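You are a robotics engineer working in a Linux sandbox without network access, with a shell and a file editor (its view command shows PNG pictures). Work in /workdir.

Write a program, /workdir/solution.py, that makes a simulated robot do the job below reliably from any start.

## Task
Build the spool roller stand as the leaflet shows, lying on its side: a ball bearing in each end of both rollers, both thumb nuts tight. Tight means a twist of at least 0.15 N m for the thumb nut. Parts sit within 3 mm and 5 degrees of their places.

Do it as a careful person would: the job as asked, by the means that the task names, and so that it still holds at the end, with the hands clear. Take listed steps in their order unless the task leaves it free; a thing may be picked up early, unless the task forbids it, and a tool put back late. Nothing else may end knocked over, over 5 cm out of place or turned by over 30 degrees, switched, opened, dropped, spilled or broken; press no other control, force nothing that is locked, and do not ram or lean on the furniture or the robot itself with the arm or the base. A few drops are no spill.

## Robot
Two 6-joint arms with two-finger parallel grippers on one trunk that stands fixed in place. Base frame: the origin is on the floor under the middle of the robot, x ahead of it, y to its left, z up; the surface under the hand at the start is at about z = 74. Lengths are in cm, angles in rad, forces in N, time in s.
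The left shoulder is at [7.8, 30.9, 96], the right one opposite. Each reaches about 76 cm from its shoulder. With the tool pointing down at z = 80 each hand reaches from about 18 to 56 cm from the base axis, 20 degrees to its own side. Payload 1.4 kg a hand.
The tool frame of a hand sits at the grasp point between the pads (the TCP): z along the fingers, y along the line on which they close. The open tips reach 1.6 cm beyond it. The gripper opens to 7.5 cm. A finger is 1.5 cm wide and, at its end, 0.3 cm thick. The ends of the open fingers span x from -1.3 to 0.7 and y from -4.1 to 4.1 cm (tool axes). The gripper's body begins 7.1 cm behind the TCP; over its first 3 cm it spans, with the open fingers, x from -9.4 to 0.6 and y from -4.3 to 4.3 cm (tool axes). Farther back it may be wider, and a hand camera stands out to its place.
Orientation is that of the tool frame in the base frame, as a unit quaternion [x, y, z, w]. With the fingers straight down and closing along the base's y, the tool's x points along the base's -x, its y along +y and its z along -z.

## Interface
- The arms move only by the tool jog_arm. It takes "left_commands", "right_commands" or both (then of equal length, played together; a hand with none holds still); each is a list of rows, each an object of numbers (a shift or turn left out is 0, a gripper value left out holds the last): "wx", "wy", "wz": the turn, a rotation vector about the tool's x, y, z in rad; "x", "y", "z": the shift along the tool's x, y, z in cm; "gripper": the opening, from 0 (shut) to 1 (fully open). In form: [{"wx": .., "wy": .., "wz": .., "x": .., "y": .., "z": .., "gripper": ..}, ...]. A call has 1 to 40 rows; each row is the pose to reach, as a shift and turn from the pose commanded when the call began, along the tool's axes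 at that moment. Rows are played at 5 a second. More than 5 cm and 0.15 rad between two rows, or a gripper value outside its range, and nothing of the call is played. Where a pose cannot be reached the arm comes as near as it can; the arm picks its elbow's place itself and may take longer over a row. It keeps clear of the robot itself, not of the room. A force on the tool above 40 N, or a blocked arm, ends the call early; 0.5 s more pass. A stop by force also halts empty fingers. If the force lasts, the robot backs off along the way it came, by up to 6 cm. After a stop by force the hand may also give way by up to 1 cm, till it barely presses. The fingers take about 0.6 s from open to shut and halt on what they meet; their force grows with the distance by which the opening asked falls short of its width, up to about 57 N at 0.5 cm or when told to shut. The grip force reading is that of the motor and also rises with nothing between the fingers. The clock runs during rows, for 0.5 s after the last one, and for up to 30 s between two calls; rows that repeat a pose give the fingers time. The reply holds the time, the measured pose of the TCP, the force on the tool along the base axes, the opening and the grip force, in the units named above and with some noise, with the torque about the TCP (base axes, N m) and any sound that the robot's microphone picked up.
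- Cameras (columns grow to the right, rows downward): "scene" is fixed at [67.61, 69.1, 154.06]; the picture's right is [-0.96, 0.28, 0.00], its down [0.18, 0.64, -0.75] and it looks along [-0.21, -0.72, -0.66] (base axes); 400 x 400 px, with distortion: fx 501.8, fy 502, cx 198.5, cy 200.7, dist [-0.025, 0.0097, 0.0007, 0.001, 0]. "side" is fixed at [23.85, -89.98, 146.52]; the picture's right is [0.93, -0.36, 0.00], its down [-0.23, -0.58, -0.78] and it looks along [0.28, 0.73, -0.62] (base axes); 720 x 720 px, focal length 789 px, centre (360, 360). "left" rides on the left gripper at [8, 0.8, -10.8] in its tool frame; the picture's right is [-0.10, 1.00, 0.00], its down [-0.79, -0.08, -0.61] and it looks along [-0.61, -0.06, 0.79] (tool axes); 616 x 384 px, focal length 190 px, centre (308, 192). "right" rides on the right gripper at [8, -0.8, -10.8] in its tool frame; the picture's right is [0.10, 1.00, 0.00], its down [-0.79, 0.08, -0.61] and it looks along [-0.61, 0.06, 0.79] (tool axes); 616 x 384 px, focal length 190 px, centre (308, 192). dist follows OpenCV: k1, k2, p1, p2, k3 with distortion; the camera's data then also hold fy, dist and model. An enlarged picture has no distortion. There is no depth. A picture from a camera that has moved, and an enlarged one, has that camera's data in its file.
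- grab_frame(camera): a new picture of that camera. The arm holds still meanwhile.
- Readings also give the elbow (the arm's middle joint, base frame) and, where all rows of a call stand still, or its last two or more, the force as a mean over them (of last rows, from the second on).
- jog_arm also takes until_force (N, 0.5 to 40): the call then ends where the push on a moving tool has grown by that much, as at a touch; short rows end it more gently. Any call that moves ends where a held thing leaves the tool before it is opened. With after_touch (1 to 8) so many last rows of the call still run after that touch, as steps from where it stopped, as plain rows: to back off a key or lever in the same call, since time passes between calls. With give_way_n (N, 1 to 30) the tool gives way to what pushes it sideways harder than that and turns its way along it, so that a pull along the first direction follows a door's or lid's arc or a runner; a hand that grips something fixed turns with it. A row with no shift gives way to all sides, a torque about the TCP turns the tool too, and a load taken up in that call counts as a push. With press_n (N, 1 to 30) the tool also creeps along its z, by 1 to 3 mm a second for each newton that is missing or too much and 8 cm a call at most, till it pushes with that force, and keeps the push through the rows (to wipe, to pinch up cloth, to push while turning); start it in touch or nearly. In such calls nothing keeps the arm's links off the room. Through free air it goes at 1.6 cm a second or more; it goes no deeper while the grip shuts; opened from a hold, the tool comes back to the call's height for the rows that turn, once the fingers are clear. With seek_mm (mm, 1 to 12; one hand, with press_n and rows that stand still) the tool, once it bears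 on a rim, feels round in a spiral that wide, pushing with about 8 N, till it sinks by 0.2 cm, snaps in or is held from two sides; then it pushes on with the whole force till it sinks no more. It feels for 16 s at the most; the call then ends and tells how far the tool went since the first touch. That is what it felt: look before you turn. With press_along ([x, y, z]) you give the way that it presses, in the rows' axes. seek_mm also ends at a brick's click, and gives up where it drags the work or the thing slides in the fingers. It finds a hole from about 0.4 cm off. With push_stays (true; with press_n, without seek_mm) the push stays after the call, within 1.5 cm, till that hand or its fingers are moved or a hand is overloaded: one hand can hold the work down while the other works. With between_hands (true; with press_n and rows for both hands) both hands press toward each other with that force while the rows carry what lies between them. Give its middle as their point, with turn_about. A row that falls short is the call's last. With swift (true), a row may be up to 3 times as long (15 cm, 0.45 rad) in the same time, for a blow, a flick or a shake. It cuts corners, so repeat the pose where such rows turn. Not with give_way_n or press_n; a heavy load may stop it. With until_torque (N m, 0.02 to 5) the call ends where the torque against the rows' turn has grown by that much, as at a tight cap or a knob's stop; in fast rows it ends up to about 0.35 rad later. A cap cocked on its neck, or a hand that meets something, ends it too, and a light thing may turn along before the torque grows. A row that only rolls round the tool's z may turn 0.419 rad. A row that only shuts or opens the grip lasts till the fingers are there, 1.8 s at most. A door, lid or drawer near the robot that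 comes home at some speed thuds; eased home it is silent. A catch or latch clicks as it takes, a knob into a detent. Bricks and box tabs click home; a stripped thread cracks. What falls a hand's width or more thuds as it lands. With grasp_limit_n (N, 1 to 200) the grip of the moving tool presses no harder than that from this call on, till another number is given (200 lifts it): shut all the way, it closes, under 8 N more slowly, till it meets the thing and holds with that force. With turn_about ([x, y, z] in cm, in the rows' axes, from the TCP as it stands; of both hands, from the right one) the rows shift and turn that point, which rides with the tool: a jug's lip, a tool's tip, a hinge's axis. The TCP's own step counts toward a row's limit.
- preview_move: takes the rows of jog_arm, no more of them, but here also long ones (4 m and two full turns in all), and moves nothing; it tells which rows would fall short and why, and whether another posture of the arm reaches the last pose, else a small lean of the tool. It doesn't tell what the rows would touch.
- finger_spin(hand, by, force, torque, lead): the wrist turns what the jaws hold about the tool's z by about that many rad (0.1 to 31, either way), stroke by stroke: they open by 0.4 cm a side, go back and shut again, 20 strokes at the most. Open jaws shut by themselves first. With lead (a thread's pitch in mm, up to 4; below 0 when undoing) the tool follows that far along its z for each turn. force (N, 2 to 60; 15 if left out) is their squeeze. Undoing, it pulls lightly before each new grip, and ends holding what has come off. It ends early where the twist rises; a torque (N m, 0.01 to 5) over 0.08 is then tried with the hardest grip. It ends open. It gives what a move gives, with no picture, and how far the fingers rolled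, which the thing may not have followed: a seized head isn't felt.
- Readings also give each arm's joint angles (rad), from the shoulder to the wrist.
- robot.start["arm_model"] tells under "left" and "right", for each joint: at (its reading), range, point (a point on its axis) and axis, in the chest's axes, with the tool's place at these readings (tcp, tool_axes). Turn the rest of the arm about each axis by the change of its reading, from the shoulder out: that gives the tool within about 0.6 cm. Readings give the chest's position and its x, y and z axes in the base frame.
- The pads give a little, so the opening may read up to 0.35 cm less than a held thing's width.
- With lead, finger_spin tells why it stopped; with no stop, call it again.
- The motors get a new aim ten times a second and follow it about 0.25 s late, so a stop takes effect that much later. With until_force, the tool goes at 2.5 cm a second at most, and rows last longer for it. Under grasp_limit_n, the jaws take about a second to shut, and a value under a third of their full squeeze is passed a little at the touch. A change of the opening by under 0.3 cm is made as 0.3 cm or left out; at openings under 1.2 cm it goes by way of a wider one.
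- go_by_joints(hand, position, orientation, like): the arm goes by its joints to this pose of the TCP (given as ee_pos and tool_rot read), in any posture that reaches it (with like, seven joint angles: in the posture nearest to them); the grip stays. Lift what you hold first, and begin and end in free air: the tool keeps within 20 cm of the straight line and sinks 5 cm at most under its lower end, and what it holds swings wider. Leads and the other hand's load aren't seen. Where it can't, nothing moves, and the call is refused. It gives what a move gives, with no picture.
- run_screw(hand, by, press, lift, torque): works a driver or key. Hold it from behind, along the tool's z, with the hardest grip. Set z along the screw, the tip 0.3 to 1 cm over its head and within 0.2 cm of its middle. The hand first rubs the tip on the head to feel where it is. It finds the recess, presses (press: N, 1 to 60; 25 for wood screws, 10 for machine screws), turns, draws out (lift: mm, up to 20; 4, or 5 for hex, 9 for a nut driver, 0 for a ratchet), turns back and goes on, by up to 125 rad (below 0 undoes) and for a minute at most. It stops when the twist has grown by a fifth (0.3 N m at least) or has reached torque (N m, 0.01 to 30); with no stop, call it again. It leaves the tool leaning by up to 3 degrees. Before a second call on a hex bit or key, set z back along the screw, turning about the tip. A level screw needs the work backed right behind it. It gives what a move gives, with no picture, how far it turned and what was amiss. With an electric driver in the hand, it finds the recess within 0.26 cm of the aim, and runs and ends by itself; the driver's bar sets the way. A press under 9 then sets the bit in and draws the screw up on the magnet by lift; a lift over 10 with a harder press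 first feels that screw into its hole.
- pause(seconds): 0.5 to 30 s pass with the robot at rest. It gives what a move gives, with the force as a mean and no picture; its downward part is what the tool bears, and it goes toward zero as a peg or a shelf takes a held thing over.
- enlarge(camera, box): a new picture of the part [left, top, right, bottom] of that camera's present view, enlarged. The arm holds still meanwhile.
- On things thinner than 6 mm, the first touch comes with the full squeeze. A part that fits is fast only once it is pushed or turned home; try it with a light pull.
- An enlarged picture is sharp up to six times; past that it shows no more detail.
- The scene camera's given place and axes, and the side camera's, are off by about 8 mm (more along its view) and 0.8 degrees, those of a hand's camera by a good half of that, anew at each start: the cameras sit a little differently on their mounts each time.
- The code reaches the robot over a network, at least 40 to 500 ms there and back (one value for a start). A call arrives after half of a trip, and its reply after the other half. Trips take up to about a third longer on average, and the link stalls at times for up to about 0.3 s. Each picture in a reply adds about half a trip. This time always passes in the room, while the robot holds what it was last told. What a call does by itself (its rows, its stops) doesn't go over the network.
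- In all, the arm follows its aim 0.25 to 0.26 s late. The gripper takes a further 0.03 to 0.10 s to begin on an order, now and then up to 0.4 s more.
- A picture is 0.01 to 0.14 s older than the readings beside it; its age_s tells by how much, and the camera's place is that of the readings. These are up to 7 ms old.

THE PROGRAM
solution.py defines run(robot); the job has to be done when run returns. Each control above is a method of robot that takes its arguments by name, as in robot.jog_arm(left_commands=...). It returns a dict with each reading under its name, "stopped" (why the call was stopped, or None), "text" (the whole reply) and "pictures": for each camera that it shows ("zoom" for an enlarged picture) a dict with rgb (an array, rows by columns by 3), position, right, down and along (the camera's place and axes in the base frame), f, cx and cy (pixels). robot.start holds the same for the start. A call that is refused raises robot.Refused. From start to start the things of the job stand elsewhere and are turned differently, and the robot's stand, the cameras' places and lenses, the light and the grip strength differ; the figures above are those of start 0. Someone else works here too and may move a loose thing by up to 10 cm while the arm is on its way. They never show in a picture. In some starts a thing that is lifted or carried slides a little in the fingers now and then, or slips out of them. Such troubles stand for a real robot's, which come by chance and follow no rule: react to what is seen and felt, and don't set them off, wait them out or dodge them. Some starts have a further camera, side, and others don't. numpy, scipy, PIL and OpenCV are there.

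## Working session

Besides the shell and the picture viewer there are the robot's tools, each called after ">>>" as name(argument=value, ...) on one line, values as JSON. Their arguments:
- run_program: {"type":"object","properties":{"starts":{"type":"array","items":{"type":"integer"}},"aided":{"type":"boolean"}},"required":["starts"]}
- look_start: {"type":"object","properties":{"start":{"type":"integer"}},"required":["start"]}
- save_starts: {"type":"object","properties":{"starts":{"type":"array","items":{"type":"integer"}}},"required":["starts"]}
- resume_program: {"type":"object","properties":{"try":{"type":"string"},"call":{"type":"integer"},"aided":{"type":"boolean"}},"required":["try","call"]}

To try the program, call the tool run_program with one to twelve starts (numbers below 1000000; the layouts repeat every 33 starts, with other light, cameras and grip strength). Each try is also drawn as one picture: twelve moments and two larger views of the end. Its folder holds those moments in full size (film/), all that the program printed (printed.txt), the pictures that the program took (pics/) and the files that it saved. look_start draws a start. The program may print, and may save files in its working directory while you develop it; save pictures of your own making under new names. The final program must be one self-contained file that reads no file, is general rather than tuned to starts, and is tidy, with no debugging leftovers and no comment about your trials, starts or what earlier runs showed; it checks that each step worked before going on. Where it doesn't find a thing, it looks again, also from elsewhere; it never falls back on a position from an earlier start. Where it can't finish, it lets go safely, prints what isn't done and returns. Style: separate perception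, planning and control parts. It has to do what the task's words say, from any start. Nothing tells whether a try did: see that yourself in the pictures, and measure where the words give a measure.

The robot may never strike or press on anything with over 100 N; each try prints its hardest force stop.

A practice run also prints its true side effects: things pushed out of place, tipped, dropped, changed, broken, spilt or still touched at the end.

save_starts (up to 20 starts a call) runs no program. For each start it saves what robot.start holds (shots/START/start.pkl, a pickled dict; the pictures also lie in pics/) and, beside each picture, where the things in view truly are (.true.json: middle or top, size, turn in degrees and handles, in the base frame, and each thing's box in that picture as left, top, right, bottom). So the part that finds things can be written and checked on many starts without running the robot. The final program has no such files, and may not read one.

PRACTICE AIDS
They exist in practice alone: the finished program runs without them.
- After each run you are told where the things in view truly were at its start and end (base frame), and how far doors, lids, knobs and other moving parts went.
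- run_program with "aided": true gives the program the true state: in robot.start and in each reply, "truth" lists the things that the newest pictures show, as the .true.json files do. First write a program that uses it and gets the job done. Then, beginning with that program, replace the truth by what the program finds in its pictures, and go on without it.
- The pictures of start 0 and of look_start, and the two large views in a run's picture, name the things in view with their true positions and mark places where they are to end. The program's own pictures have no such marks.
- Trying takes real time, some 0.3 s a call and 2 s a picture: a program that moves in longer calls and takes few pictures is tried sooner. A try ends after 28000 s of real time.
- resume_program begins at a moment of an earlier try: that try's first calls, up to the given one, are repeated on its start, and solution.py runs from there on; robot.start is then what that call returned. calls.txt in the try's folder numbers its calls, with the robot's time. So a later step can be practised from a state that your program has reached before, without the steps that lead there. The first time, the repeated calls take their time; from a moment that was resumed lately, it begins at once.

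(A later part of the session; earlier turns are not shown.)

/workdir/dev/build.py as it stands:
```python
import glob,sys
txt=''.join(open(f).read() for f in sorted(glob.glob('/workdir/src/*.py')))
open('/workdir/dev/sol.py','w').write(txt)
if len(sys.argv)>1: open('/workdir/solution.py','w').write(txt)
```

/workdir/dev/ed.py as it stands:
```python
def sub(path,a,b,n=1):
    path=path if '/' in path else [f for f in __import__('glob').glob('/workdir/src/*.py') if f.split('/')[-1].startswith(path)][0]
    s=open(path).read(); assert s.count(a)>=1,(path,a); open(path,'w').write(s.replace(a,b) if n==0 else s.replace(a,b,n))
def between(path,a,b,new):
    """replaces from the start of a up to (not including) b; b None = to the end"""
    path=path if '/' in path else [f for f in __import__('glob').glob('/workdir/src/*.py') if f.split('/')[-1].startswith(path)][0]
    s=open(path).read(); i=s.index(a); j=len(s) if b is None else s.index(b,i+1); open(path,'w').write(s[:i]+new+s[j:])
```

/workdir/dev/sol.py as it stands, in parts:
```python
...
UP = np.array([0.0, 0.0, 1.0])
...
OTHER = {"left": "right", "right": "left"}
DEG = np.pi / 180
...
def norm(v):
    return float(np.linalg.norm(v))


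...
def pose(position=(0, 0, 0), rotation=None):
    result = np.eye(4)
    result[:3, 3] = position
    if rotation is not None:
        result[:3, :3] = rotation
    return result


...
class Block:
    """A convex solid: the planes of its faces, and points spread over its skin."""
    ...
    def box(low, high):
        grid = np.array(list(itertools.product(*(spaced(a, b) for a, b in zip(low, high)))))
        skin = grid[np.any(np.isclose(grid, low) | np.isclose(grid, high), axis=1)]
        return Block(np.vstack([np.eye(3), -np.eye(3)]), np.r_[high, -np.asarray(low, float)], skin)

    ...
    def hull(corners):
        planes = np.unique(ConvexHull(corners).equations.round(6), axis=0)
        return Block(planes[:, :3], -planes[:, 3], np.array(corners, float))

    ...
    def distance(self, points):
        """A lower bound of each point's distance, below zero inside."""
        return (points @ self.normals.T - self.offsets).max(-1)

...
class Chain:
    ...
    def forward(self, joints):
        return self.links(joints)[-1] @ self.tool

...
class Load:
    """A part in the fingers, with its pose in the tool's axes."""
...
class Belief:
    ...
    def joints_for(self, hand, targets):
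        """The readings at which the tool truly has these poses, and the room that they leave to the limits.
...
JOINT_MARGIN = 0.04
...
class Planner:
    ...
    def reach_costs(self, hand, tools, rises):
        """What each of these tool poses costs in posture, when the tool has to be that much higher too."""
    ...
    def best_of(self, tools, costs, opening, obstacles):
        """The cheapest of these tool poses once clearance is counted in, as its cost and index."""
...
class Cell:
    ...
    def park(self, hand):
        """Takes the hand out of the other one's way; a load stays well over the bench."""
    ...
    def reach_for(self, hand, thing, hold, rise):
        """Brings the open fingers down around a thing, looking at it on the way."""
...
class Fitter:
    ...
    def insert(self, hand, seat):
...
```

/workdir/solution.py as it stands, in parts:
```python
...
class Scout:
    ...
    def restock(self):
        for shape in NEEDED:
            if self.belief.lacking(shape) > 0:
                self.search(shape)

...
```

```bash
cd /workdir && cat > /tmp/e.py <<'E'
import sys; sys.path.insert(0,'/workdir/dev')
from ed import sub, between
sub('b_s','WRIST = Block.box((-16, -4.5, -28), (0, 4.5, -13))\n','''WRIST = Block.box((-16, -4.5, -28), (0, 4.5, -13))
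ROBOT_BODY = Block.hull(list(itertools.product((-30, 18.7), (-45, 45), (0, 88))))      # the arms keep out of it
HAND_BALLS, HAND_RADII = np.array([[-4.4, 0, -7.6], [7.9, 0, -11.4], [-0.6, 0, -0.6]]), np.array([4.6, 0.0, 1.5])
''')
sub('f_','''        self.belief, self.bench = belief, bench
''','''        self.belief, self.bench = belief, bench
        self.tried = []               # the hands and poses with which the present part has not been got hold of
''')
between('f_','    def reach_costs(','    def best_of(','''    def reach_costs(self, hand, tools, rises):
        """What each of these tool poses costs in posture, when the tool has to be that much higher too."""
        costs = 0.0
        for rise in rises:
            joints, room = self.belief.joints_for(hand, pose(UP * rise) @ tools)
            gap = self.body_gap(self.belief.chains[hand].forward(joints))
            elbow = 8 * np.clip(0.9 - joints[..., 2], 0, None) + 2 * np.clip(joints[..., 2] - 2.5, 0, None)
            awkward = 4 * np.clip(0.2 - room, 0, None) + 0.15 * joints[..., 5] ** 2 + elbow + np.clip(2.5 - gap, 0, None)
            costs = np.maximum(costs, np.where((room > JOINT_MARGIN) & (gap > 1.2), awkward, np.inf))
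        return costs + self.repeat_costs(hand, tools)

    @staticmethod
    def body_gap(tools):
        """How far a hand in each of these poses is from the robot's body."""
        balls = HAND_BALLS @ np.swapaxes(tools[..., :3, :3], -1, -2) + tools[..., None, :3, 3]
        return (ROBOT_BODY.distance(balls) - HAND_RADII).min(-1)

    def repeat_costs(self, hand, tools):
        """A pose like one that has failed is dear, and one like two that have failed is ruled out."""
        count = sum((np.linalg.norm(tools[..., :3, 3] - tried[:3, 3], axis=-1) < 2)
                    & (np.sum(tools[..., :3, :3] * tried[:3, :3], axis=(-1, -2)) > 1 + 2 * np.cos(35 * DEG))
                    for each, tried in self.tried if each == hand)
        return np.where(count < 2, 3.0 * count, np.inf)

''')
sub('j_','''        cell.park(OTHER[hand])
        cell.reach_for(hand, thing, hold, max(''','''        cell.park(OTHER[hand])
        self.planner.tried.append((hand, thing.pose @ hold.tool))
        cell.reach_for(hand, thing, hold, max(''')
sub('j_','''        self.belief.loads[hand] = Load(thing''','''        self.planner.tried.clear()
        self.belief.loads[hand] = Load(thing''')
E
python3 /tmp/e.py && python3 dev/build.py && cd dev && (for g in "0 1 2 3 4 5 6 7" "8 9 10 11 12 13 14 15" "16 17 18 19 20 21 22 23" "24 25 26 27 28 29 30 31 32"; do OMP_NUM_THREADS=1 python3 t_plan.py $g > /tmp/p_${g%% *}.txt & done; wait; cat /tmp/p_0.txt /tmp/p_8.txt /tmp/p_16.txt /tmp/p_24.txt); nproc
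```

```text
0 ax 2.5 (34,2,90) 0.4 | | r 0.8 h60 t30 s160 nut 0.4@20 | l 0.7 h60 t30 s160 relay[ 44. -20.] 43s
1 ax 0.1 (35,-3,90) 0.6 | | r 0.7 h60 t30 s160 nut 0.5@20 | l 0.8 h60 t30 s160 nut 1.7@30 36s
2 ax 0.1 (35,-8,82) 0.6 | | r 0.8 h60 t30 s160 nut 0.4@20 | l 0.8 h60 t30 s160 nut 0.9@40 27s
3 ax 0.3 (34,-2,105) 0.6 | | r 0.9 h60 t30 s160 nut 1.6@40 | l 1.0 h60 t30 s160 nut 0.8@30 27s
4 ax 0.0 (33,-8,105) 1.5 | | r 0.9 h60 t30 s160 nut 0.5@20 | l 1.1 h50 t30 s160 nut 3.2@30 29s
5 ax 0.2 (33,11,75) 2.1 | | r 1.2 h50 t30 s160 nut 0.7@30 | l 0.8 h60 t20 s160 relay[ 40. -14.] 36s
6 ax 0.3 (39,0,90) 0.1 | | r 0.8 h60 t30 s160 nut 0.6@20 | l 0.8 h60 t30 s160 nut 0.9@40 32s
7 ax 0.0 (35,-1,75) 0.4 | | r 0.9 h60 t30 s160 nut 0.4@20 | l 0.9 h50 t30 s160 relay[ 29. -17.] 33s
8 ax 0.1 (42,0,90) 0.3 | | r 0.8 h60 t30 s160 nut 0.4@20 | l 0.8 h60 t30 s160 nut 2.7@40 34s
9 ax 0.1 (34,-2,82) 0.5 | | r 0.8 h60 t30 s160 nut 0.4@20 | l 0.8 h60 t30 s160 nut 1.1@30 35s
10 ax 0.0 (38,0,90) 0.0 | | r 0.8 h60 t30 s160 nut 0.4@20 | l 0.8 h60 t30 s160 nut 0.4@20 32s
11 ax 0.1 (33,-6,105) 1.1 | | r 0.9 h60 t30 s160 nut 1.9@-0 | l 1.0 h50 t30 s160 relay[ 28. -20.] 32s
12 ax 0.0 (38,0,90) 0.0 | | r 0.8 h60 t30 s160 nut 0.4@20 | l 0.8 h60 t30 s160 nut 0.4@20 32s
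13 ax 0.0 (36,-7,82) 0.4 | | r 0.9 h50 t30 s160 nut 0.9@30 | l 0.8 h60 t30 s160 nut 1.0@40 32s
14 ax 0.0 (42,7,105) 1.3 | side 2.4 | r 1.7 h50 t30 s140 nut 1.2@30 | l 1.0 h50 t30 s160 nut 1.2@40 31s
15 ax 0.0 (37,-2,90) 0.1 | | r 0.7 h60 t30 s160 nut 0.4@20 | l 0.8 h60 t30 s160 nut 0.5@20 32s
16 ax 0.0 (44,-1,82) 0.6 | | r 0.9 h60 t30 s160 nut 0.4@20 | l 0.8 h60 t30 s160 nut 0.5@30 32s
17 ax 0.0 (38,1,90) 0.0 | | r 0.8 h60 t30 s160 nut 0.4@20 | l 0.8 h60 t30 s160 nut 0.5@20 33s
18 ax 0.2 (34,-4,82) 1.4 | | r 0.8 h60 t30 s160 nut 0.6@30 | l 0.8 h60 t30 s160 nut 2.9@30 29s
19 ax 0.5 (35,-2,98) 0.2 | | r 0.7 h60 t30 s160 nut 0.4@20 | l 0.9 h60 t30 s160 nut 2.2@40 28s
20 ax 0.1 (36,-5,82) 0.2 | | r 0.8 h60 t30 s160 nut 0.4@20 | l 0.8 h60 t30 s160 relay[ 48. -11.] 38s
21 ax 0.2 (33,-1,82) 1.0 | side 13.5 | r 0.8 h60 t30 s160 nut 0.4@20 | l 0.9 h50 t30 s160 nut 0.9@30 31s
22 ax 1.8 (36,6,98) 0.3 | side 3.6 | r 0.8 h60 t30 s160 nut 0.4@20 | l 0.8 h60 t30 s160 nut 0.6@20 28s
23 ax 0.0 (38,0,90) 0.0 | bear 2.1 bear 2.2 bear 2.3 | r 0.8 h60 t30 s160 nut 0.4@20 | l 0.8 h60 t30 s160 relay[ 34. -16.] 37s
24 ax 0.0 (37,1,82) 0.1 | | r 0.9 h60 t30 s160 nut 0.4@20 | l 0.7 h60 t30 s160 nut 0.4@20 33s
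25 ax 0.2 (44,1,98) 0.5 | | r 0.8 h60 t30 s160 nut 0.5@20 | l 0.9 h60 t30 s160 nut 0.5@30 32s
26 ax 0.0 (36,-6,82) 0.4 | | r 0.9 h60 t30 s160 nut 0.4@20 | l 0.8 h60 t30 s160 nut 0.4@20 30s
27 ax 0.0 (34,11,98) 1.2 | | r 1.0 h60 t30 s160 nut 0.7@30 | l 0.9 h50 t30 s160 nut 2.3@30 26s
28 ax 0.1 (37,-3,82) 0.1 | side 7.5 | r 0.8 h60 t30 s160 nut 0.9@40 | l 0.7 h60 t30 s160 nut 0.4@20 27s
29 ax 0.0 (38,0,90) 0.0 | | r 0.8 h60 t30 s160 nut 0.4@20 | l 0.8 h60 t30 s160 nut 0.4@20 34s
30 ax 0.1 (38,-4,75) 0.4 | | r 0.9 h60 t30 s160 nut 0.4@20 | l 0.9 h60 t30 s160 nut 0.4@20 32s
31 ax 0.3 (38,0,90) 0.0 | side 9.3 | r 0.8 h60 t30 s160 nut 0.4@20 | l 0.8 h60 t30 s160 nut 1.0@40 33s
32 ax 0.3 (45,-2,75) 1.2 | | r 1.0 h60 t30 s160 nut 0.4@20 | l 1.0 h60 t30 s150 nut 1.0@30 18s
2
```

```bash
cd /workdir && cat > /tmp/e.py <<'E'
import sys; sys.path.insert(0,'/workdir/dev')
from ed import sub, between
sub('f_','[26, -np.inf, 0]','[28.5, -np.inf, 0]')
sub('j_','''        for _ in range(3):
            (_, hand, hold), thing = min(''','''        for _ in range(3):
            self.scout.restock()
            (_, hand, hold), thing = min(''')
E
python3 /tmp/e.py && python3 dev/build.py && cat dev/stub.py && cp dev/stub.py solution.py
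```

```text
import sys; sys.path.insert(0,'/workdir/dev')
import h as H
def run(robot):
    H.G.update(save='bad',dump='bad')
    H.drive(robot)
```

>>> run_program(starts=[133,153,136,139,140,141,132,137,152,143,150,159], aided=true)

```text
start 133: the program ran to its end; ended at 1164 s after 471 calls; force stops 0; side effects: none; picture: runs/035_start133/film.png
truly, at the start (base frame, cm): axle plate middle [45.8, -1.2, 79.0], turned 13.0 degrees; ball bearing middle [32.3, 25.4, 75.9], turned -72.0 degrees; flanged roller middle [48.7, 15.5, 77.7], turned -127.0 degrees; ball bearing middle [35.5, 15.5, 75.9], turned -72.0 degrees; ball bearing middle [33.9, 20.5, 75.9], turned -72.0 degrees; flanged roller middle [57.1, 20.7, 77.7], turned -55.0 degrees; ball bearing middle [37.1, 10.6, 75.9], turned -72.0 degrees; cross brace middle [41.7, -41.1, 79.0], turned -100.0 degrees; side plate middle [43.8, -15.6, 75.6], turned -88.0 degrees; thumb nut middle [53.2, -10.9, 74.7], turned -5.0 degrees; thumb nut middle [27.9, -13.6, 74.7], turned 0.0 degrees; peg board middle [34.7, 18.0, 75.1], turned -72.0 degrees; plate rest middle [43.8, -15.6, 74.6], turned -88.0 degrees; brace holder middle [41.7, -41.1, 74.6], turned -100.0 degrees
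truly, at the end (base frame, cm): axle plate middle [36.6, -2.8, 79.0], turned 89.0 degrees; ball bearing middle [36.6, 2.4, 82.1], turned -96.0 degrees; flanged roller middle [36.6, -8.0, 78.7], turned -168.0 degrees; ball bearing middle [36.5, -8.0, 75.3], turned -44.0 degrees; ball bearing middle [36.6, 2.4, 75.3], turned -140.0 degrees; flanged roller middle [36.7, 2.4, 78.7], turned -94.0 degrees; cross brace middle [36.6, -2.8, 78.6], turned -91.0 degrees; side plate middle [36.6, -2.8, 82.9], turned -91.0 degrees; thumb nut middle [36.5, -8.0, 84.0], turned 97.0 degrees; thumb nut middle [36.6, 2.4, 84.0], turned 109.0 degrees; brace holder middle [41.8, -41.2, 74.6], turned -100.0 degrees; peg board middle [35.0, 17.9, 75.1], turned -72.0 degrees; plate rest middle [43.8, -15.6, 74.6], turned -88.0 degrees
se from this posture; short by 0.0 cm and 0.07 rad)
== checkpoint end call 471 t=1164.1 cpu=89
DONE

start 153: the program ran to its end; ended at 1294 s after 518 calls; force stops 0; side effects: none; picture: runs/035_start153/film.png
truly, at the start (base frame, cm): axle plate middle [60.9, 16.1, 79.0], turned -33.0 degrees; ball bearing middle [47.9, 49.1, 75.9], turned -60.0 degrees; flanged roller middle [41.0, 11.2, 77.7], turned -141.0 degrees; ball bearing middle [53.2, 40.1, 75.9], turned -60.0 degrees; ball bearing middle [50.6, 44.6, 75.9], turned -60.0 degrees; flanged roller middle [37.9, 54.4, 77.7], turned 162.0 degrees; ball bearing middle [55.8, 35.7, 75.9], turned -60.0 degrees; cross brace middle [40.9, -11.1, 79.0], turned -86.0 degrees; side plate middle [67.0, -12.7, 75.6], turned -89.0 degrees; thumb nut middle [52.8, -3.6, 74.7], turned -65.0 degrees; thumb nut middle [52.0, -27.8, 74.7], turned -97.0 degrees; peg board middle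 [51.9, 42.4, 75.1], turned -60.0 degrees; brace holder middle [40.9, -11.1, 74.6], turned -86.0 degrees
truly, at the end (base frame, cm): axle plate middle [46.6, 0.8, 79.0], turned -109.0 degrees; ball bearing middle [48.3, 5.7, 82.1], turned -139.0 degrees; flanged roller middle [44.9, -4.1, 78.7], turned -143.0 degrees; ball bearing middle [48.3, 5.7, 75.3], turned -79.0 degrees; ball bearing middle [44.9, -4.1, 82.1], turned -136.0 degrees; flanged roller middle [48.2, 5.8, 78.7], turned 71.0 degrees; ball bearing middle [44.9, -4.1, 75.3], turned -74.0 degrees; cross brace middle [46.6, 0.8, 78.6], turned -109.0 degrees; side plate middle [46.6, 0.8, 82.9], turned -109.0 degrees; thumb nut middle [48.3, 5.7, 84.0], turned -94.0 degrees; thumb nut middle [44.9, -4.1, 84.0], turned 15.0 degrees; peg board middle [52.0, 42.4, 75.1], turned -59.0 degrees
counted 9.30 ([83.3, 84.7], -95.0) [45.57  2.89] 73
== checkpoint end call 518 t=1294.4 cpu=98
DONE

start 136: the program ran to its end; ended at 1301 s after 462 calls; force stops 0; side effects: none; picture: runs/035_start136/film.png
truly, at the start (base frame, cm): axle plate middle [46.9, -9.0, 79.0], turned -89.0 degrees; ball bearing middle [37.0, 25.1, 75.9], turned -108.0 degrees; flanged roller middle [39.3, 1.9, 77.7], turned -72.0 degrees; ball bearing middle [33.9, 15.2, 75.9], turned -108.0 degrees; ball bearing middle [35.4, 20.2, 75.9], turned -108.0 degrees; flanged roller middle [50.8, 23.5, 77.7], turned -59.0 degrees; ball bearing middle [32.3, 10.3, 75.9], turned -108.0 degrees; cross brace middle [30.5, -36.2, 79.0], turned -57.0 degrees; side plate middle [56.9, -27.5, 75.6], turned -110.0 degrees; thumb nut middle [44.9, -36.0, 74.7], turned 9.0 degrees; thumb nut middle [32.2, -22.4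, 74.7], turned 27.0 degrees; peg board middle [34.6, 17.7, 75.1], turned -108.0 degrees; brace holder middle [30.5, -36.2, 74.6], turned -57.0 degrees
truly, at the end (base frame, cm): axle plate middle [35.0, -9.6, 79.0], turned -75.0 degrees; ball bearing middle [33.7, -4.6, 82.1], turned -153.0 degrees; flanged roller middle [36.3, -14.7, 78.7], turned -44.0 degrees; ball bearing middle [36.4, -14.7, 75.3], turned -158.0 degrees; ball bearing middle [36.4, -14.6, 82.1], turned -135.0 degrees; flanged roller middle [33.7, -4.6, 78.7], turned -110.0 degrees; ball bearing middle [33.7, -4.6, 75.3], turned -123.0 degrees; cross brace middle [35.0, -9.6, 78.6], turned -75.0 degrees; side plate middle [35.0, -9.6, 82.9], turned -76.0 degrees; thumb nut middle [36.4, -14.7, 84.0], turned 147.0 degrees; thumb nut middle [33.7, -4.6, 84.0], turned 89.0 degrees; brace holder middle [30.7, -36.2, 74.6], turned -57.0 degrees; peg board middle [35.1, 17.8, 75.1], turned -108.0 degrees; plate rest middle [56.9, -27.5, 74.6], turned -110.0 degrees
counted 9.30 ([83.3, 84.8], 88.0) [34.07 -9.69] 104
== checkpoint end call 462 t=1300.9 cpu=86
DONE

start 139: the program ran to its end; ended at 1532 s after 508 calls; force stops 0; side effects: none; picture: runs/035_start139/film.png
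truly, at the start (base frame, cm): axle plate middle [42.7, 3.6, 79.0], turned -98.0 degrees; ball bearing middle [31.5, 29.5, 75.9], turned -88.0 degrees; flanged roller middle [50.8, 8.2, 77.7], turned -83.0 degrees; ball bearing middle [31.8, 19.1, 75.9], turned -88.0 degrees; ball bearing middle [31.7, 24.3, 75.9], turned -88.0 degrees; flanged roller middle [31.7, 40.4, 77.7], turned 83.0 degrees; ball bearing middle [32.0, 13.9, 75.9], turned -88.0 degrees; cross brace middle [31.9, -34.5, 79.0], turned -110.0 degrees; side plate middle [45.1, -14.9, 75.6], turned -71.0 degrees; thumb nut middle [23.7, -32.1, 74.7], turned -74.0 degrees; thumb nut middle [34.6, -25.0, 74.7], turned -133.0 degrees; peg board middle [31.7, 21.7, 75.1], turned -88.0 degrees; plate rest middle [45.1, -14.9, 74.6], turned -71.0 degrees; brace holder middle [31.9, -34.5, 74.6], turned -110.0 degrees
truly, at the end (base frame, cm): axle plate middle [35.3, -1.1, 79.0], turned -101.0 degrees; flanged roller middle [36.3, 4.1, 78.7], turned -131.0 degrees; ball bearing middle [36.3, 4.1, 75.3], turned -148.0 degrees; ball bearing middle [36.3, 4.1, 82.1], turned -107.0 degrees; flanged roller middle [34.4, -6.2, 78.7], turned 33.0 degrees; ball bearing middle [34.4, -6.2, 75.3], turned -66.0 degrees; cross brace middle [35.3, -1.1, 78.6], turned -100.0 degrees; side plate middle [35.3, -1.0, 82.9], turned -101.0 degrees; thumb nut middle [36.3, 4.1, 84.0], turned 70.0 degrees; thumb nut middle [34.4, -6.2, 84.0], turned -18.0 degrees; brace holder middle [32.1, -34.6, 74.6], turned -110.0 degrees; peg board middle [32.0, 21.6, 75.1], turned -88.0 degrees; plate rest middle [45.1, -14.9, 74.6], turned -71.0 degrees
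 counted 9.30 ([83.3, 84.7], 69.0) [35.24 -1.22] 80
== checkpoint end call 508 t=1531.6 cpu=93
DONE

start 140: the program ran to its end; ended at 1325 s after 504 calls; force stops 0; side effects: none; picture: runs/035_start140/film.png
truly, at the start (base frame, cm): axle plate middle [37.8, -2.8, 79.0], turned -40.0 degrees; ball bearing middle [32.0, 24.2, 75.9], turned -88.0 degrees; flanged roller middle [24.8, 5.0, 77.7], turned -54.0 degrees; ball bearing middle [32.5, 13.8, 75.9], turned -88.0 degrees; ball bearing middle [32.3, 19.0, 75.9], turned -88.0 degrees; flanged roller middle [45.2, 27.4, 77.7], turned 157.0 degrees; ball bearing middle [32.7, 8.6, 75.9], turned -88.0 degrees; cross brace middle [44.1, -41.7, 79.0], turned -71.0 degrees; side plate middle [37.2, -18.9, 75.6], turned -98.0 degrees; thumb nut middle [27.1, -2.1, 74.7], turned -179.0 degrees; thumb nut middle [23.0, -8.3, 74.7], turned 18.0 degrees; plate rest middle [37.2, -18.9, 74.6], turned -98.0 degrees; peg board middle [32.4, 16.4, 75.1], turned -88.0 degrees; brace holder middle [44.1, -41.7, 74.6], turned -71.0 degrees
truly, at the end (base frame, cm): axle plate middle [42.6, 0.3, 79.0], turned -89.0 degrees; flanged roller middle [42.6, -4.9, 78.7], turned -38.0 degrees; ball bearing middle [42.6, -4.9, 75.3], turned -98.0 degrees; ball bearing middle [42.6, -4.9, 82.1], turned -90.0 degrees; flanged roller middle [42.6, 5.5, 78.7], turned 104.0 degrees; ball bearing middle [42.6, 5.5, 75.3], turned -122.0 degrees; cross brace middle [42.6, 0.3, 78.6], turned -89.0 degrees; side plate middle [42.6, 0.3, 82.9], turned -89.0 degrees; thumb nut middle [42.6, -4.9, 84.0], turned -128.0 degrees; thumb nut middle [26.5, -2.7, 74.7], turned 31.0 degrees; peg board middle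 [32.7, 16.3, 75.1], turned -88.0 degrees; plate rest middle [37.2, -18.9, 74.6], turned -98.0 degrees; brace holder middle [44.3, -41.6, 74.6], turned -71.0 degrees
ble(f"the {hand} arm did not get to its place")
sol.Trouble: the left arm did not get to its place

start 141: the program ran to its end; ended at 1419 s after 483 calls; force stops 0; side effects: none; picture: runs/035_start141/film.png
truly, at the start (base frame, cm): axle plate middle [39.7, -0.7, 79.0], turned 29.0 degrees; ball bearing middle [26.6, 30.5, 75.9], turned -94.0 degrees; flanged roller middle [48.5, 11.4, 77.7], turned -56.0 degrees; ball bearing middle [25.9, 20.1, 75.9], turned -94.0 degrees; ball bearing middle [26.3, 25.3, 75.9], turned -94.0 degrees; flanged roller middle [39.9, 12.9, 77.7], turned -56.0 degrees; ball bearing middle [25.6, 14.9, 75.9], turned -94.0 degrees; cross brace middle [29.0, -30.1, 79.0], turned -78.0 degrees; side plate middle [41.2, -16.0, 75.6], turned -106.0 degrees; thumb nut middle [53.0, -5.8, 74.7], turned -44.0 degrees; thumb nut middle [35.0, -38.4, 74.7], turned -74.0 degrees; peg board middle [26.1, 22.7, 75.1], turned -94.0 degrees; plate rest middle [41.2, -16.0, 74.6], turned -106.0 degrees; brace holder middle [29.0, -30.1, 74.6], turned -78.0 degrees
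truly, at the end (base frame, cm): axle plate middle [36.4, -2.8, 79.0], turned 73.0 degrees; ball bearing middle [37.9, 2.2, 82.1], turned 162.0 degrees; flanged roller middle [34.9, -7.8, 78.7], turned -84.0 degrees; ball bearing middle [34.9, -7.8, 75.3], turned -129.0 degrees; ball bearing middle [34.9, -7.8, 82.1], turned -77.0 degrees; flanged roller middle [37.9, 2.2, 78.7], turned -110.0 degrees; ball bearing middle [37.9, 2.2, 75.3], turned -131.0 degrees; cross brace middle [36.4, -2.8, 78.6], turned -106.0 degrees; side plate middle [36.4, -2.8, 82.9], turned -107.0 degrees; thumb nut middle [37.9, 2.2, 84.0], turned 29.0 degrees; thumb nut middle [34.9, -7.8, 84.0], turned 46.0 degrees; brace holder middle [29.3, -30.1, 74.6], turned -78.0 degrees; peg board middle [26.4, 22.8, 75.1], turned -95.0 degrees; plate rest middle [41.2, -16.0, 74.6], turned -106.0 degrees
 counted 9.30 ([83.3, 84.7], 27.0) [36.36 -3.24] 74
== checkpoint end call 483 t=1418.7 cpu=88
DONE

start 132: the program ran to its end; ended at 1274 s after 504 calls; force stops 0; side effects: none; picture: runs/035_start132/film.png
truly, at the start (base frame, cm): axle plate middle [65.6, 0.0, 79.0], turned -108.0 degrees; ball bearing middle [43.6, 20.1, 75.9], turned -89.0 degrees; flanged roller middle [54.1, 12.5, 77.7], turned -86.0 degrees; ball bearing middle [43.8, 9.7, 75.9], turned -89.0 degrees; ball bearing middle [43.7, 14.9, 75.9], turned -89.0 degrees; flanged roller middle [57.4, 19.4, 77.7], turned 95.0 degrees; ball bearing middle [43.9, 4.5, 75.9], turned -89.0 degrees; cross brace middle [37.6, -35.3, 79.0], turned -110.0 degrees; side plate middle [53.7, -29.2, 75.6], turned -95.0 degrees; thumb nut middle [33.9, -12.6, 74.7], turned 112.0 degrees; thumb nut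 middle [60.2, -56.3, 74.7], turned -28.0 degrees; brace holder middle [37.6, -35.3, 74.6], turned -110.0 degrees; plate rest middle [53.7, -29.2, 74.6], turned -95.0 degrees; peg board middle [43.7, 12.3, 75.1], turned -89.0 degrees
truly, at the end (base frame, cm): axle plate middle [36.6, 0.9, 79.0], turned -93.0 degrees; ball bearing middle [36.9, 6.1, 75.3], turned -169.0 degrees; flanged roller middle [36.4, -4.3, 78.7], turned -110.0 degrees; ball bearing middle [36.4, -4.3, 82.1], turned -112.0 degrees; ball bearing middle [36.4, -4.3, 75.3], turned -119.0 degrees; flanged roller middle [36.9, 6.1, 78.7], turned 42.0 degrees; ball bearing middle [36.9, 6.1, 82.1], turned -106.0 degrees; cross brace middle [36.6, 0.9, 78.6], turned -93.0 degrees; side plate middle [36.6, 0.9, 82.9], turned -93.0 degrees; thumb nut middle [36.4, -4.3, 84.0], turned -154.0 degrees; thumb nut middle [36.9, 6.1, 84.0], turned 64.0 degrees; brace holder middle [37.7, -35.4, 74.6], turned -110.0 degrees; plate rest middle [53.7, -29.2, 74.6], turned -95.0 degrees
 counted 9.30 ([83.3, 84.7], 63.0) [37.94 -0.06] 88
== checkpoint end call 504 t=1274.0 cpu=99
DONE

start 137: the program ran to its end; ended at 1377 s after 497 calls; force stops 0; side effects: none; picture: runs/035_start137/film.png
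truly, at the start (base frame, cm): axle plate middle [40.2, -22.0, 79.0], turned 127.0 degrees; ball bearing middle [44.6, 22.0, 75.9], turned -106.0 degrees; flanged roller middle [55.5, 2.5, 77.7], turned -153.0 degrees; ball bearing middle [41.7, 12.0, 75.9], turned -106.0 degrees; ball bearing middle [43.2, 17.0, 75.9], turned -106.0 degrees; flanged roller middle [46.2, 45.0, 77.7], turned -51.0 degrees; ball bearing middle [40.3, 7.0, 75.9], turned -106.0 degrees; cross brace middle [54.5, -34.7, 79.0], turned -85.0 degrees; side plate middle [55.7, -20.7, 75.6], turned -92.0 degrees; thumb nut middle [39.2, -6.4, 74.7], turned 64.0 degrees; thumb nut middle [46.1, -38.1, 74.7], turned -74.0 degrees; plate rest middle [55.7, -20.7, 74.6], turned -92.0 degrees; brace holder middle [54.5, -34.7, 74.6], turned -85.0 degrees; peg board middle [42.4, 14.5, 75.1], turned -106.0 degrees
truly, at the end (base frame, cm): axle plate middle [48.0, -4.6, 79.0], turned 97.0 degrees; ball bearing middle [47.4, 0.5, 82.1], turned -142.0 degrees; flanged roller middle [48.7, -9.8, 78.7], turned -113.0 degrees; ball bearing middle [47.4, 0.6, 75.3], turned -166.0 degrees; ball bearing middle [48.7, -9.8, 82.1], turned -139.0 degrees; flanged roller middle [47.4, 0.5, 78.7], turned -111.0 degrees; ball bearing middle [48.6, -9.8, 75.3], turned -103.0 degrees; cross brace middle [48.0, -4.6, 78.6], turned -83.0 degrees; side plate middle [48.0, -4.6, 82.9], turned -83.0 degrees; thumb nut middle [47.4, 0.6, 84.0], turned 97.0 degrees; thumb nut middle [48.6, -9.8, 84.0], turned 65.0 degrees; brace holder middle [54.6, -34.7, 74.6], turned -85.0 degrees; peg board middle [42.8, 14.5, 75.1], turned -107.0 degrees
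 counted 9.30 ([83.3, 84.7], 96.0) [47.11 -4.21] 97
== checkpoint end call 497 t=1376.4 cpu=89
DONE

start 152: the program ran to its end; ended at 1370 s after 533 calls; force stops 0; side effects: none; picture: runs/035_start152/film.png
truly, at the start (base frame, cm): axle plate middle [43.1, -3.2, 79.0], turned -28.0 degrees; ball bearing middle [41.0, 24.7, 75.9], turned -82.0 degrees; flanged roller middle [61.2, 0.6, 77.7], turned -86.0 degrees; ball bearing middle [42.5, 14.4, 75.9], turned -82.0 degrees; ball bearing middle [41.8, 19.5, 75.9], turned -82.0 degrees; flanged roller middle [60.0, 23.7, 77.7], turned 30.0 degrees; ball bearing middle [43.2, 9.2, 75.9], turned -82.0 degrees; cross brace middle [64.6, -47.1, 79.0], turned -94.0 degrees; side plate middle [52.7, -29.8, 75.6], turned -83.0 degrees; thumb nut middle [60.3, -17.0, 74.7], turned 24.0 degrees; thumb nut middle [38.9, -31.0, 74.7], turned -69.0 degrees; peg board middle [42.1, 17.0, 75.1], turned -82.0 degrees; plate rest middle [52.7, -29.8, 74.6], turned -83.0 degrees
truly, at the end (base frame, cm): axle plate middle [41.1, -4.7, 79.0], turned -93.0 degrees; ball bearing middle [41.4, 0.5, 75.3], turned -123.0 degrees; flanged roller middle [41.4, 0.5, 78.7], turned -99.0 degrees; ball bearing middle [40.9, -9.8, 82.1], turned -95.0 degrees; ball bearing middle [40.9, -9.8, 75.3], turned -94.0 degrees; flanged roller middle [40.9, -9.8, 78.7], turned -12.0 degrees; ball bearing middle [41.4, 0.5, 82.1], turned -69.0 degrees; cross brace middle [41.1, -4.7, 78.6], turned -93.0 degrees; side plate middle [41.1, -4.7, 82.9], turned 87.0 degrees; thumb nut middle [41.4, 0.5, 84.0], turned 180.0 degrees; thumb nut middle [40.9, -9.9, 84.0], turned 57.0 degrees; plate rest middle [52.7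, -29.8, 74.6], turned -83.0 degrees; peg board middle [42.5, 16.7, 75.1], turned -82.0 degrees
counted 9.30 ([83.3, 84.7], 179.0) [41.33 -4.48] 88
== checkpoint end call 533 t=1370.1 cpu=96
DONE

start 143: the program ran to its end; ended at 1093 s after 475 calls; force stops 0; side effects: none; picture: runs/035_start143/film.png
truly, at the start (base frame, cm): axle plate middle [44.0, 6.4, 79.0], turned -171.0 degrees; ball bearing middle [42.0, 30.4, 75.9], turned -80.0 degrees; flanged roller middle [30.8, 14.2, 77.7], turned -15.0 degrees; ball bearing middle [43.8, 20.2, 75.9], turned -80.0 degrees; ball bearing middle [42.9, 25.3, 75.9], turned -80.0 degrees; flanged roller middle [39.8, 45.1, 77.7], turned 54.0 degrees; ball bearing middle [44.7, 15.0, 75.9], turned -80.0 degrees; cross brace middle [33.9, -27.6, 79.0], turned -68.0 degrees; side plate middle [47.0, -15.5, 75.6], turned -83.0 degrees; thumb nut middle [23.6, -31.8, 74.7], turned 28.0 degrees; thumb nut middle [40.0, -1.8, 74.7], turned -71.0 degrees; peg board middle [43.3, 22.7, 75.1], turned -80.0 degrees; plate rest middle [47.0, -15.5, 74.6], turned -83.0 degrees; brace holder middle [33.9, -27.6, 74.6], turned -68.0 degrees; leaflet middle [66.0, 12.0, 87.3], turned -96.0 degrees
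truly, at the end (base frame, cm): axle plate middle [38.0, 0.6, 79.0], turned 84.0 degrees; ball bearing middle [37.5, -4.6, 82.1], turned -155.0 degrees; flanged roller middle [38.6, 5.7, 78.7], turned -48.0 degrees; ball bearing middle [38.6, 5.7, 75.3], turned -161.0 degrees; ball bearing middle [37.5, -4.6, 75.3], turned -127.0 degrees; flanged roller middle [37.5, -4.6, 78.7], turned -62.0 degrees; ball bearing middle [38.6, 5.7, 82.1], turned -138.0 degrees; cross brace middle [38.1, 0.6, 78.6], turned -96.0 degrees; side plate middle [38.1, 0.5, 82.9], turned -96.0 degrees; thumb nut middle [23.6, -31.8, 74.7], turned 28.0 degrees; thumb nut middle [38.6, 5.8, 84.0], turned 55.0 degrees; plate rest middle [47.0, -15.5, 74.6], turned -83.0 degrees; peg board middle [43.6, 22.6, 75.1], turned -80.0 degrees; leaflet middle [66.0, 12.0, 87.3], turned -96.0 degrees; brace holder middle [34.1, -27.6, 74.6], turned -68.0 degrees
   raise Trouble(f"no hand can take the {shape.name}")
sol.Trouble: no hand can take the thumb nut

start 150: the program ran to its end; ended at 1324 s after 501 calls; force stops 0; side effects: none; picture: runs/035_start150/film.png
truly, at the start (base frame, cm): axle plate middle [52.9, -5.2, 79.0], turned 168.0 degrees; ball bearing middle [49.3, 18.8, 75.9], turned -95.0 degrees; flanged roller middle [34.5, 8.8, 77.7], turned 81.0 degrees; ball bearing middle [48.4, 8.5, 75.9], turned -95.0 degrees; ball bearing middle [48.8, 13.6, 75.9], turned -95.0 degrees; flanged roller middle [50.4, 33.4, 77.7], turned -148.0 degrees; ball bearing middle [48.0, 3.3, 75.9], turned -95.0 degrees; cross brace middle [59.0, -34.8, 79.0], turned -50.0 degrees; side plate middle [45.8, -23.5, 75.6], turned -111.0 degrees; thumb nut middle [41.4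, -7.2, 74.7], turned -81.0 degrees; thumb nut middle [34.2, -17.0, 74.7], turned 93.0 degrees; peg board middle [48.6, 11.0, 75.1], turned -95.0 degrees; plate rest middle [45.8, -23.5, 74.6], turned -111.0 degrees; brace holder middle [59.0, -34.8, 74.6], turned -50.0 degrees
truly, at the end (base frame, cm): axle plate middle [34.4, -4.2, 79.0], turned 90.0 degrees; ball bearing middle [34.4, -9.4, 75.3], turned -141.0 degrees; flanged roller middle [34.4, -9.4, 78.7], turned 93.0 degrees; ball bearing middle [34.4, -9.4, 82.1], turned -170.0 degrees; ball bearing middle [34.4, 1.0, 75.3], turned -121.0 degrees; flanged roller middle [34.4, 1.0, 78.7], turned 155.0 degrees; ball bearing middle [34.4, 1.0, 82.1], turned -120.0 degrees; cross brace middle [34.4, -4.2, 78.6], turned -90.0 degrees; side plate middle [34.4, -4.2, 82.9], turned -91.0 degrees; thumb nut middle [34.4, -9.4, 84.0], turned -87.0 degrees; thumb nut middle [34.4, 1.0, 84.0], turned 117.0 degrees; plate rest middle [45.8, -23.5, 74.6], turned -111.0 degrees; brace holder middle [59.2, -34.8, 74.6], turned -51.0 degrees
counted 9.30 ([83.3, 84.7], 115.0) [34.11 -4.74] 90
== checkpoint end call 501 t=1324.4 cpu=96
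DONE

start 159: the program ran to its end; ended at 1422 s after 610 calls; force stops 0; side effects: none; picture: runs/035_start159/film.png
truly, at the start (base frame, cm): axle plate middle [41.7, 12.3, 79.0], turned -22.0 degrees; ball bearing middle [31.2, 42.5, 75.9], turned -76.0 degrees; flanged roller middle [44.8, 22.5, 77.7], turned 29.0 degrees; ball bearing middle [33.7, 32.4, 75.9], turned -76.0 degrees; ball bearing middle [32.4, 37.5, 75.9], turned -76.0 degrees; flanged roller middle [53.4, 38.8, 77.7], turned 73.0 degrees; ball bearing middle [35.0, 27.4, 75.9], turned -76.0 degrees; cross brace middle [30.6, -19.0, 79.0], turned -67.0 degrees; side plate middle [44.1, -12.5, 75.6], turned -129.0 degrees; thumb nut middle [57.9, -4.5, 74.7], turned -91.0 degrees; thumb nut middle [38.3, -1.5, 74.7], turned -74.0 degrees; peg board middle [33.1, 35.0, 75.1], turned -76.0 degrees; brace holder middle [30.6, -19.0, 74.6], turned -67.0 degrees; plate rest middle [44.1, -12.5, 74.6], turned -129.0 degrees
truly, at the end (base frame, cm): axle plate middle [34.4, 10.9, 79.0], turned -86.0 degrees; ball bearing middle [34.1, 16.1, 75.3], turned -130.0 degrees; flanged roller middle [34.7, 5.7, 78.7], turned 4.0 degrees; ball bearing middle [34.1, 16.1, 82.1], turned -91.0 degrees; ball bearing middle [34.8, 5.7, 82.1], turned -116.0 degrees; flanged roller middle [34.1, 16.1, 78.7], turned 4.0 degrees; ball bearing middle [34.8, 5.7, 75.3], turned -116.0 degrees; cross brace middle [34.4, 11.0, 78.6], turned -86.0 degrees; side plate middle [34.4, 10.9, 82.9], turned -86.0 degrees; thumb nut middle [35.5, 6.8, 84.1], turned -107.0 degrees; thumb nut middle [38.3, -1.5, 74.7], turned -74.0 degrees; brace holder middle [30.9, -18.9, 74.6], turned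 -68.0 degrees; plate rest middle [44.1, -12.5, 74.6], turned -129.0 degrees; peg board middle [33.4, 35.3, 75.1], turned -76.0 degrees
se Trouble(f"a {shape.name} is nowhere to be seen")
sol.Trouble: a thumb nut is nowhere to be seen
```

```bash
cd /workdir; for s in 133 153 136 139 141 132 137 152 150; do echo "=== $s"; grep -E "TROUBLE|RECOVER|search|forget|found|STOPPED|LAG|REAIM|reach" runs/035_start$s/log.txt | cut -c1-190 | head -14; done
```

```text
=== 133
   [377] jog_arm: right hand out of reach, approached as far as the arm can: row 1 (row 1: the arm can't take that pose from this posture; short by 0.0 cm and 0.07 rad)
   LAG [394] right True {'aloft': np.True_} [-10.  -7.   9.  36.   3. -28.] [ -8.  -2.  -0.  19.   9. -16.]
   LAG [398] right True {'gain': 1.0} [-10.  -9.   4.  25.   7. -33.] [ -8.  -9.   4.  17.   9. -17.]
   [463] jog_arm: left hand out of reach, approached as far as the arm can: row 1 (row 1: the arm can't take that pose from this posture; short by 0.0 cm and 0.07 rad)
=== 153
=== 136
   REAIM [-1.17 -0.33 -1.37]
=== 139
   [151] jog_arm STOPPED: stopped in row 13 (left hand): the held thing left the tool; the commanded pose is now the measured one
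  TROUBLE [151] Trouble the roller has left the fingers < check_load send follow arrive travel approach
  RECOVER [151] False
  search [159] roller [39.11 30.97 87.71]
  found roller [36.96 34.74 74.  ]
=== 141
   LAG [55] right False {'aloft': np.True_} [ -2.  14. -30.  18.  12.  10.] [  1.   3.   6. -11.   6.  10.]
   LAG [100] right True {'gain': 1.0} [  2. -13.  37. -34.   5.   8.] [  3.  -7.  31. -28.   5.  11.]
   REAIM [-0.43 -0.45 -0.73]
   REAIM [-0.11 -0.11 -0.19]
   LAG [270] right True {'gain': 1.0} [  5.   1.  40. -47.  -0.   5.] [  3.   3.  30. -34.   5.   9.]
   LAG [282] right True {'gain': 1.0} [  5. -11.  38. -32.   2.   1.] [  4.  -3.  28. -26.   3.   7.]
   LAG [343] right True {} [  4.  -5.  41. -46.  16.  31.] [  4.  -2.  33. -37.  10.  20.]
   LAG [374] right True {} [  2.  -3.  33. -32.   6.  21.] [  3.  -1.  28. -29.   8.  19.]
=== 132
   LAG [52] right True {'aloft': np.True_} [  2.  -2.   5. -55.   5.  22.] [  1.   1.   4. -35.   4.  16.]
   LAG [54] right True {'aloft': np.False_} [ -2.   5.   0. -36.  -6.   1.] [ -1.   3.   2. -35.  -1.   8.]
   [300] jog_arm STOPPED: stopped in row 13 (right hand): the held thing left the tool; the commanded pose is now the measured one
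  TROUBLE [300] Trouble the thumb nut has left the fingers < check_load send follow arrive travel park
  RECOVER [300] False
  search [308] thumb nut [ 40.54 -23.49  86.69]
  found thumb nut [ 34.26 -25.44  74.  ]
   LAG [394] right True {'aloft': np.True_} [  1.  30. -40.  50.   1.   8.] [ -1.  16. -19.  22.   3.   5.]
=== 137
   REAIM [ 0.39 -0.    0.29]
   REAIM [0.15 0.   0.11]
=== 152
   REAIM [-0.39 -0.68 -0.89]
=== 150
  forget [316] thumb nut [ 33.99 -17.44  74.  ]
  TROUBLE [316] Missing the thumb nut is not where it was < locate reach_for pick fetch
  RECOVER [316] False
  search [323] thumb nut [ 33.99 -17.44  74.  ]
  found thumb nut [ 33.83 -17.55  74.  ]
   LAG [412] left True {'aloft': np.True_} [  1.  18. -25.  38.  10.  15.] [ 1.  8. -9. 13.  8. 11.]
```

```bash
cd /workdir && for s in 140 143 159; do echo "=== $s"; grep -E "STEP|TROUBLE|RECOVER|search|forget|found|STOPPED|LAG|REAIM|reach|pick \[" runs/035_start$s/log.txt | cut -c1-210 | sed -n '/STEP 10/,$p' | head -36; done; cat dev/lg
```

```text
=== 140
STEP 10 fastening a thumb nut
  pick [331] thumb nut right at [26.75 -2.5  73.98] tilt 20 course 73 cost 0.4
STEP 11 fastening a thumb nut
  pick [414] thumb nut left at [22.59 -8.74 73.98] tilt 40 course -167 cost 0.7
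   LAG [415] left True {'aloft': np.True_} [  3.  20. -28.  35.   5.  12.] [  3.  12. -15.  14.   9.  11.]
  forget [419] thumb nut [22.57 -8.73 73.98]
  TROUBLE [419] Missing the thumb nut is not where it was < locate reach_for pick fetch
  RECOVER [419] False
   LAG [424] left False {'aloft': np.True_} [  -2.   -5.   10.  -14.    1. 6293.] [  1.   3.   6. -11.   6.  10.]
   LAG [425] left False {'aloft': np.True_} [   8.    0.   13.  -17.   15. 6298.] [  1.   3.   6. -11.   6.  10.]
   LAG [426] left False {'aloft': np.True_} [  -4.    5.   -1.   -3.   -0. 6292.] [  1.   3.   6. -11.   6.  10.]
  TROUBLE [426] Trouble the left arm did not get to its place < travel park with_both_hands recover attempt drive
  search [429] thumb nut [22.57 -8.73 73.98]
  found thumb nut [25.99 -3.13 74.  ]
  pick [432] thumb nut left at [25.99 -3.13 74.  ] tilt 20 course -83 cost 0.4
   LAG [434] left False {'aloft': np.True_} [   1.    9.    3.  -12.    8. 6297.] [  1.   3.   6. -11.   6.  10.]
   LAG [435] left False {'aloft': np.True_} [  -3.   -3.   12.  -13.   -2. 6289.] [  1.   3.   6. -11.   6.  10.]
   LAG [436] left False {'aloft': np.True_} [   4.    7.   -0.   -7.   12. 6297.] [  1.   3.   6. -11.   6.  10.]
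  TROUBLE [436] Trouble the left arm did not get to its place < travel come_down reach_for pick
  RECOVER [436] False
   LAG [440] left False {'aloft': np.True_} [   3.    6.    3.  -13.   11. 6289.] [  1.   3.   6. -11.   6.  10.]
   LAG [441] left False {'aloft': np.True_} [   3.    4.    6.  -11.    7. 6294.] [  1.   3.   6. -11.   6.  10.]
   LAG [442] left False {'aloft': np.True_} [  -4.    2.   10.  -15.    2. 6289.] [  1.   3.   6. -11.   6.  10.]
  TROUBLE [442] Trouble the left arm did not get to its place < travel park with_both_hands recover attempt drive
   LAG [443] right True {'aloft': np.True_} [ -6.  21. -35.  46.  -2.  -1.] [ -1.  13. -18.  18.   4.   5.]
  pick [445] thumb nut left at [25.99 -3.13 74.  ] tilt 30 course -128 cost 0.4
   LAG [448] left False {'aloft': np.True_} [  -1.   10.  -13.   -1.    5. 6292.] [  1.   3.   6. -11.   6.  10.]
   LAG [449] left False {'aloft': np.True_} [  -3.   -5.   19.  -20.    3. 6293.] [  1.   3.   6. -11.   6.  10.]
   LAG [450] left False {'aloft': np.True_} [   3.    3.    3.  -11.   11. 6294.] [  1.   3.   6. -11.   6.  10.]
  TROUBLE [450] Trouble the left arm did not get to its place < travel come_down reach_for pick
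  RECOVER [450] True
   LAG [455] left False {'aloft': np.True_} [   1.    3.   -0.   -4.    8. 6292.] [  1.   3.   6. -11.   6.  10.]
   LAG [456] left False {'aloft': np.True_} [   1.    5.    5.  -14.    5. 6291.] [  1.   3.   6. -11.   6.  10.]
   LAG [457] left False {'aloft': np.True_} [   8.    3.    4.   -6.   15. 6300.] [  1.   3.   6. -11.   6.  10.]
  TROUBLE [457] Trouble the left arm did not get to its place < travel park with_both_hands recover attempt drive
  pick [460] thumb nut left at [25.99 -3.13 74.  ] tilt -0 course -53 cost 1.5
=== 143
STEP 10 fastening a thumb nut
  pick [315] thumb nut left at [38.92 -2.49 73.99] tilt 40 course -132 cost 1.0
STEP 11 fastening a thumb nut
  TROUBLE [410] Trouble no hand can take the thumb nut < relay fetch fetch fasten attempt drive run
  RECOVER [410] False
  pick [418] axle plate left at [ 33.47 -10.12  74.01] tilt 15 course -76 cost 0.1
  TROUBLE [438] Trouble no hand can take the thumb nut < relay fetch fetch fasten attempt drive run
  RECOVER [438] False
  TROUBLE [445] Trouble no hand can take the thumb nut < relay fetch fetch fasten attempt drive run
  RECOVER [445] True
   LAG [450] right False {'aloft': np.True_} [ -1.  23. -23.  20.  11.   9.] [  1.   3.   6. -11.   6.  10.]
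  TROUBLE [453] Trouble no hand can take the thumb nut < relay fetch fetch fasten attempt drive run
  RECOVER [453] False
   LAG [457] right False {'aloft': np.True_} [ -4.  -1.  36. -43. -11.  11.] [  1.   3.   6. -11.   6.  10.]
  TROUBLE [461] Trouble no hand can take the thumb nut < relay fetch fetch fasten attempt drive run
  RECOVER [461] False
   LAG [466] right True {'aloft': np.True_} [ -6.  17. -30.  34. -16.   5.] [ -2.   9. -11.  12.  -4.   8.]
  TROUBLE [468] Trouble no hand can take the thumb nut < relay fetch fetch fasten attempt drive run
  RECOVER [468] True
  TROUBLE [475] Trouble no hand can take the thumb nut < relay fetch fetch fasten attempt drive run
=== 159
STEP 10 fastening a thumb nut
  pick [289] thumb nut right at [58.53 -4.   74.  ] tilt 30 course -1 cost 0.4
   LAG [290] right True {'aloft': np.True_} [  1.   3. -42.  24.  20.  17.] [  1.   3. -17.   2.  12.  11.]
  TROUBLE [332] Missing the thumb nut does not show on its axle < look wind_back run_home fasten attempt drive run
  RECOVER [332] False
  search [353] thumb nut [34.68  5.75 84.  ]
  TROUBLE [380] Trouble a thumb nut is nowhere to be seen < search restock set_out recover attempt
  RECOVER [380] False
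  search [399] thumb nut [34.68  5.75 84.  ]
  TROUBLE [426] Trouble a thumb nut is nowhere to be seen < search restock set_out recover attempt
  RECOVER [426] True
  search [445] thumb nut [34.68  5.75 84.  ]
  TROUBLE [472] Trouble a thumb nut is nowhere to be seen < search restock set_out recover attempt
  RECOVER [472] False
  search [490] thumb nut [34.68  5.75 84.  ]
  TROUBLE [519] Trouble a thumb nut is nowhere to be seen < search restock set_out recover attempt
  RECOVER [519] False
  search [538] thumb nut [34.68  5.75 84.  ]
  TROUBLE [565] Trouble a thumb nut is nowhere to be seen < search restock set_out recover attempt
  RECOVER [565] True
  search [583] thumb nut [34.68  5.75 84.  ]
  TROUBLE [610] Trouble a thumb nut is nowhere to be seen < search restock set_out recover attempt
    self.search(shape)
  File "/workdir/dev/sol.py", line 2117, in search
#!/bin/bash
# lg run start [from-step] [to-step] [f]
f=/workdir/runs/$(printf %03d $1)_start$2/log.txt
awk -v a=${3:-0} -v b=${4:-99} '/^STEP/{s=$2} s>=a&&s<=b' $f | { if [ -z "$5" ]; then grep -v "^   fit"; else cat; fi; } | grep -vE "^(== check|  File|    [~^a-z]|Traceback|During|$)" | grep -vE "jog_arm: stops so far: [0-9]+, the hardest at [0-9]+ N( \| stopped.*)?$" | sed -E 's/\[ +/[/g; s/ +\]/]/g; s/([^ ]) +/\1 /g' | cut -c 1-${W:-170}
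```

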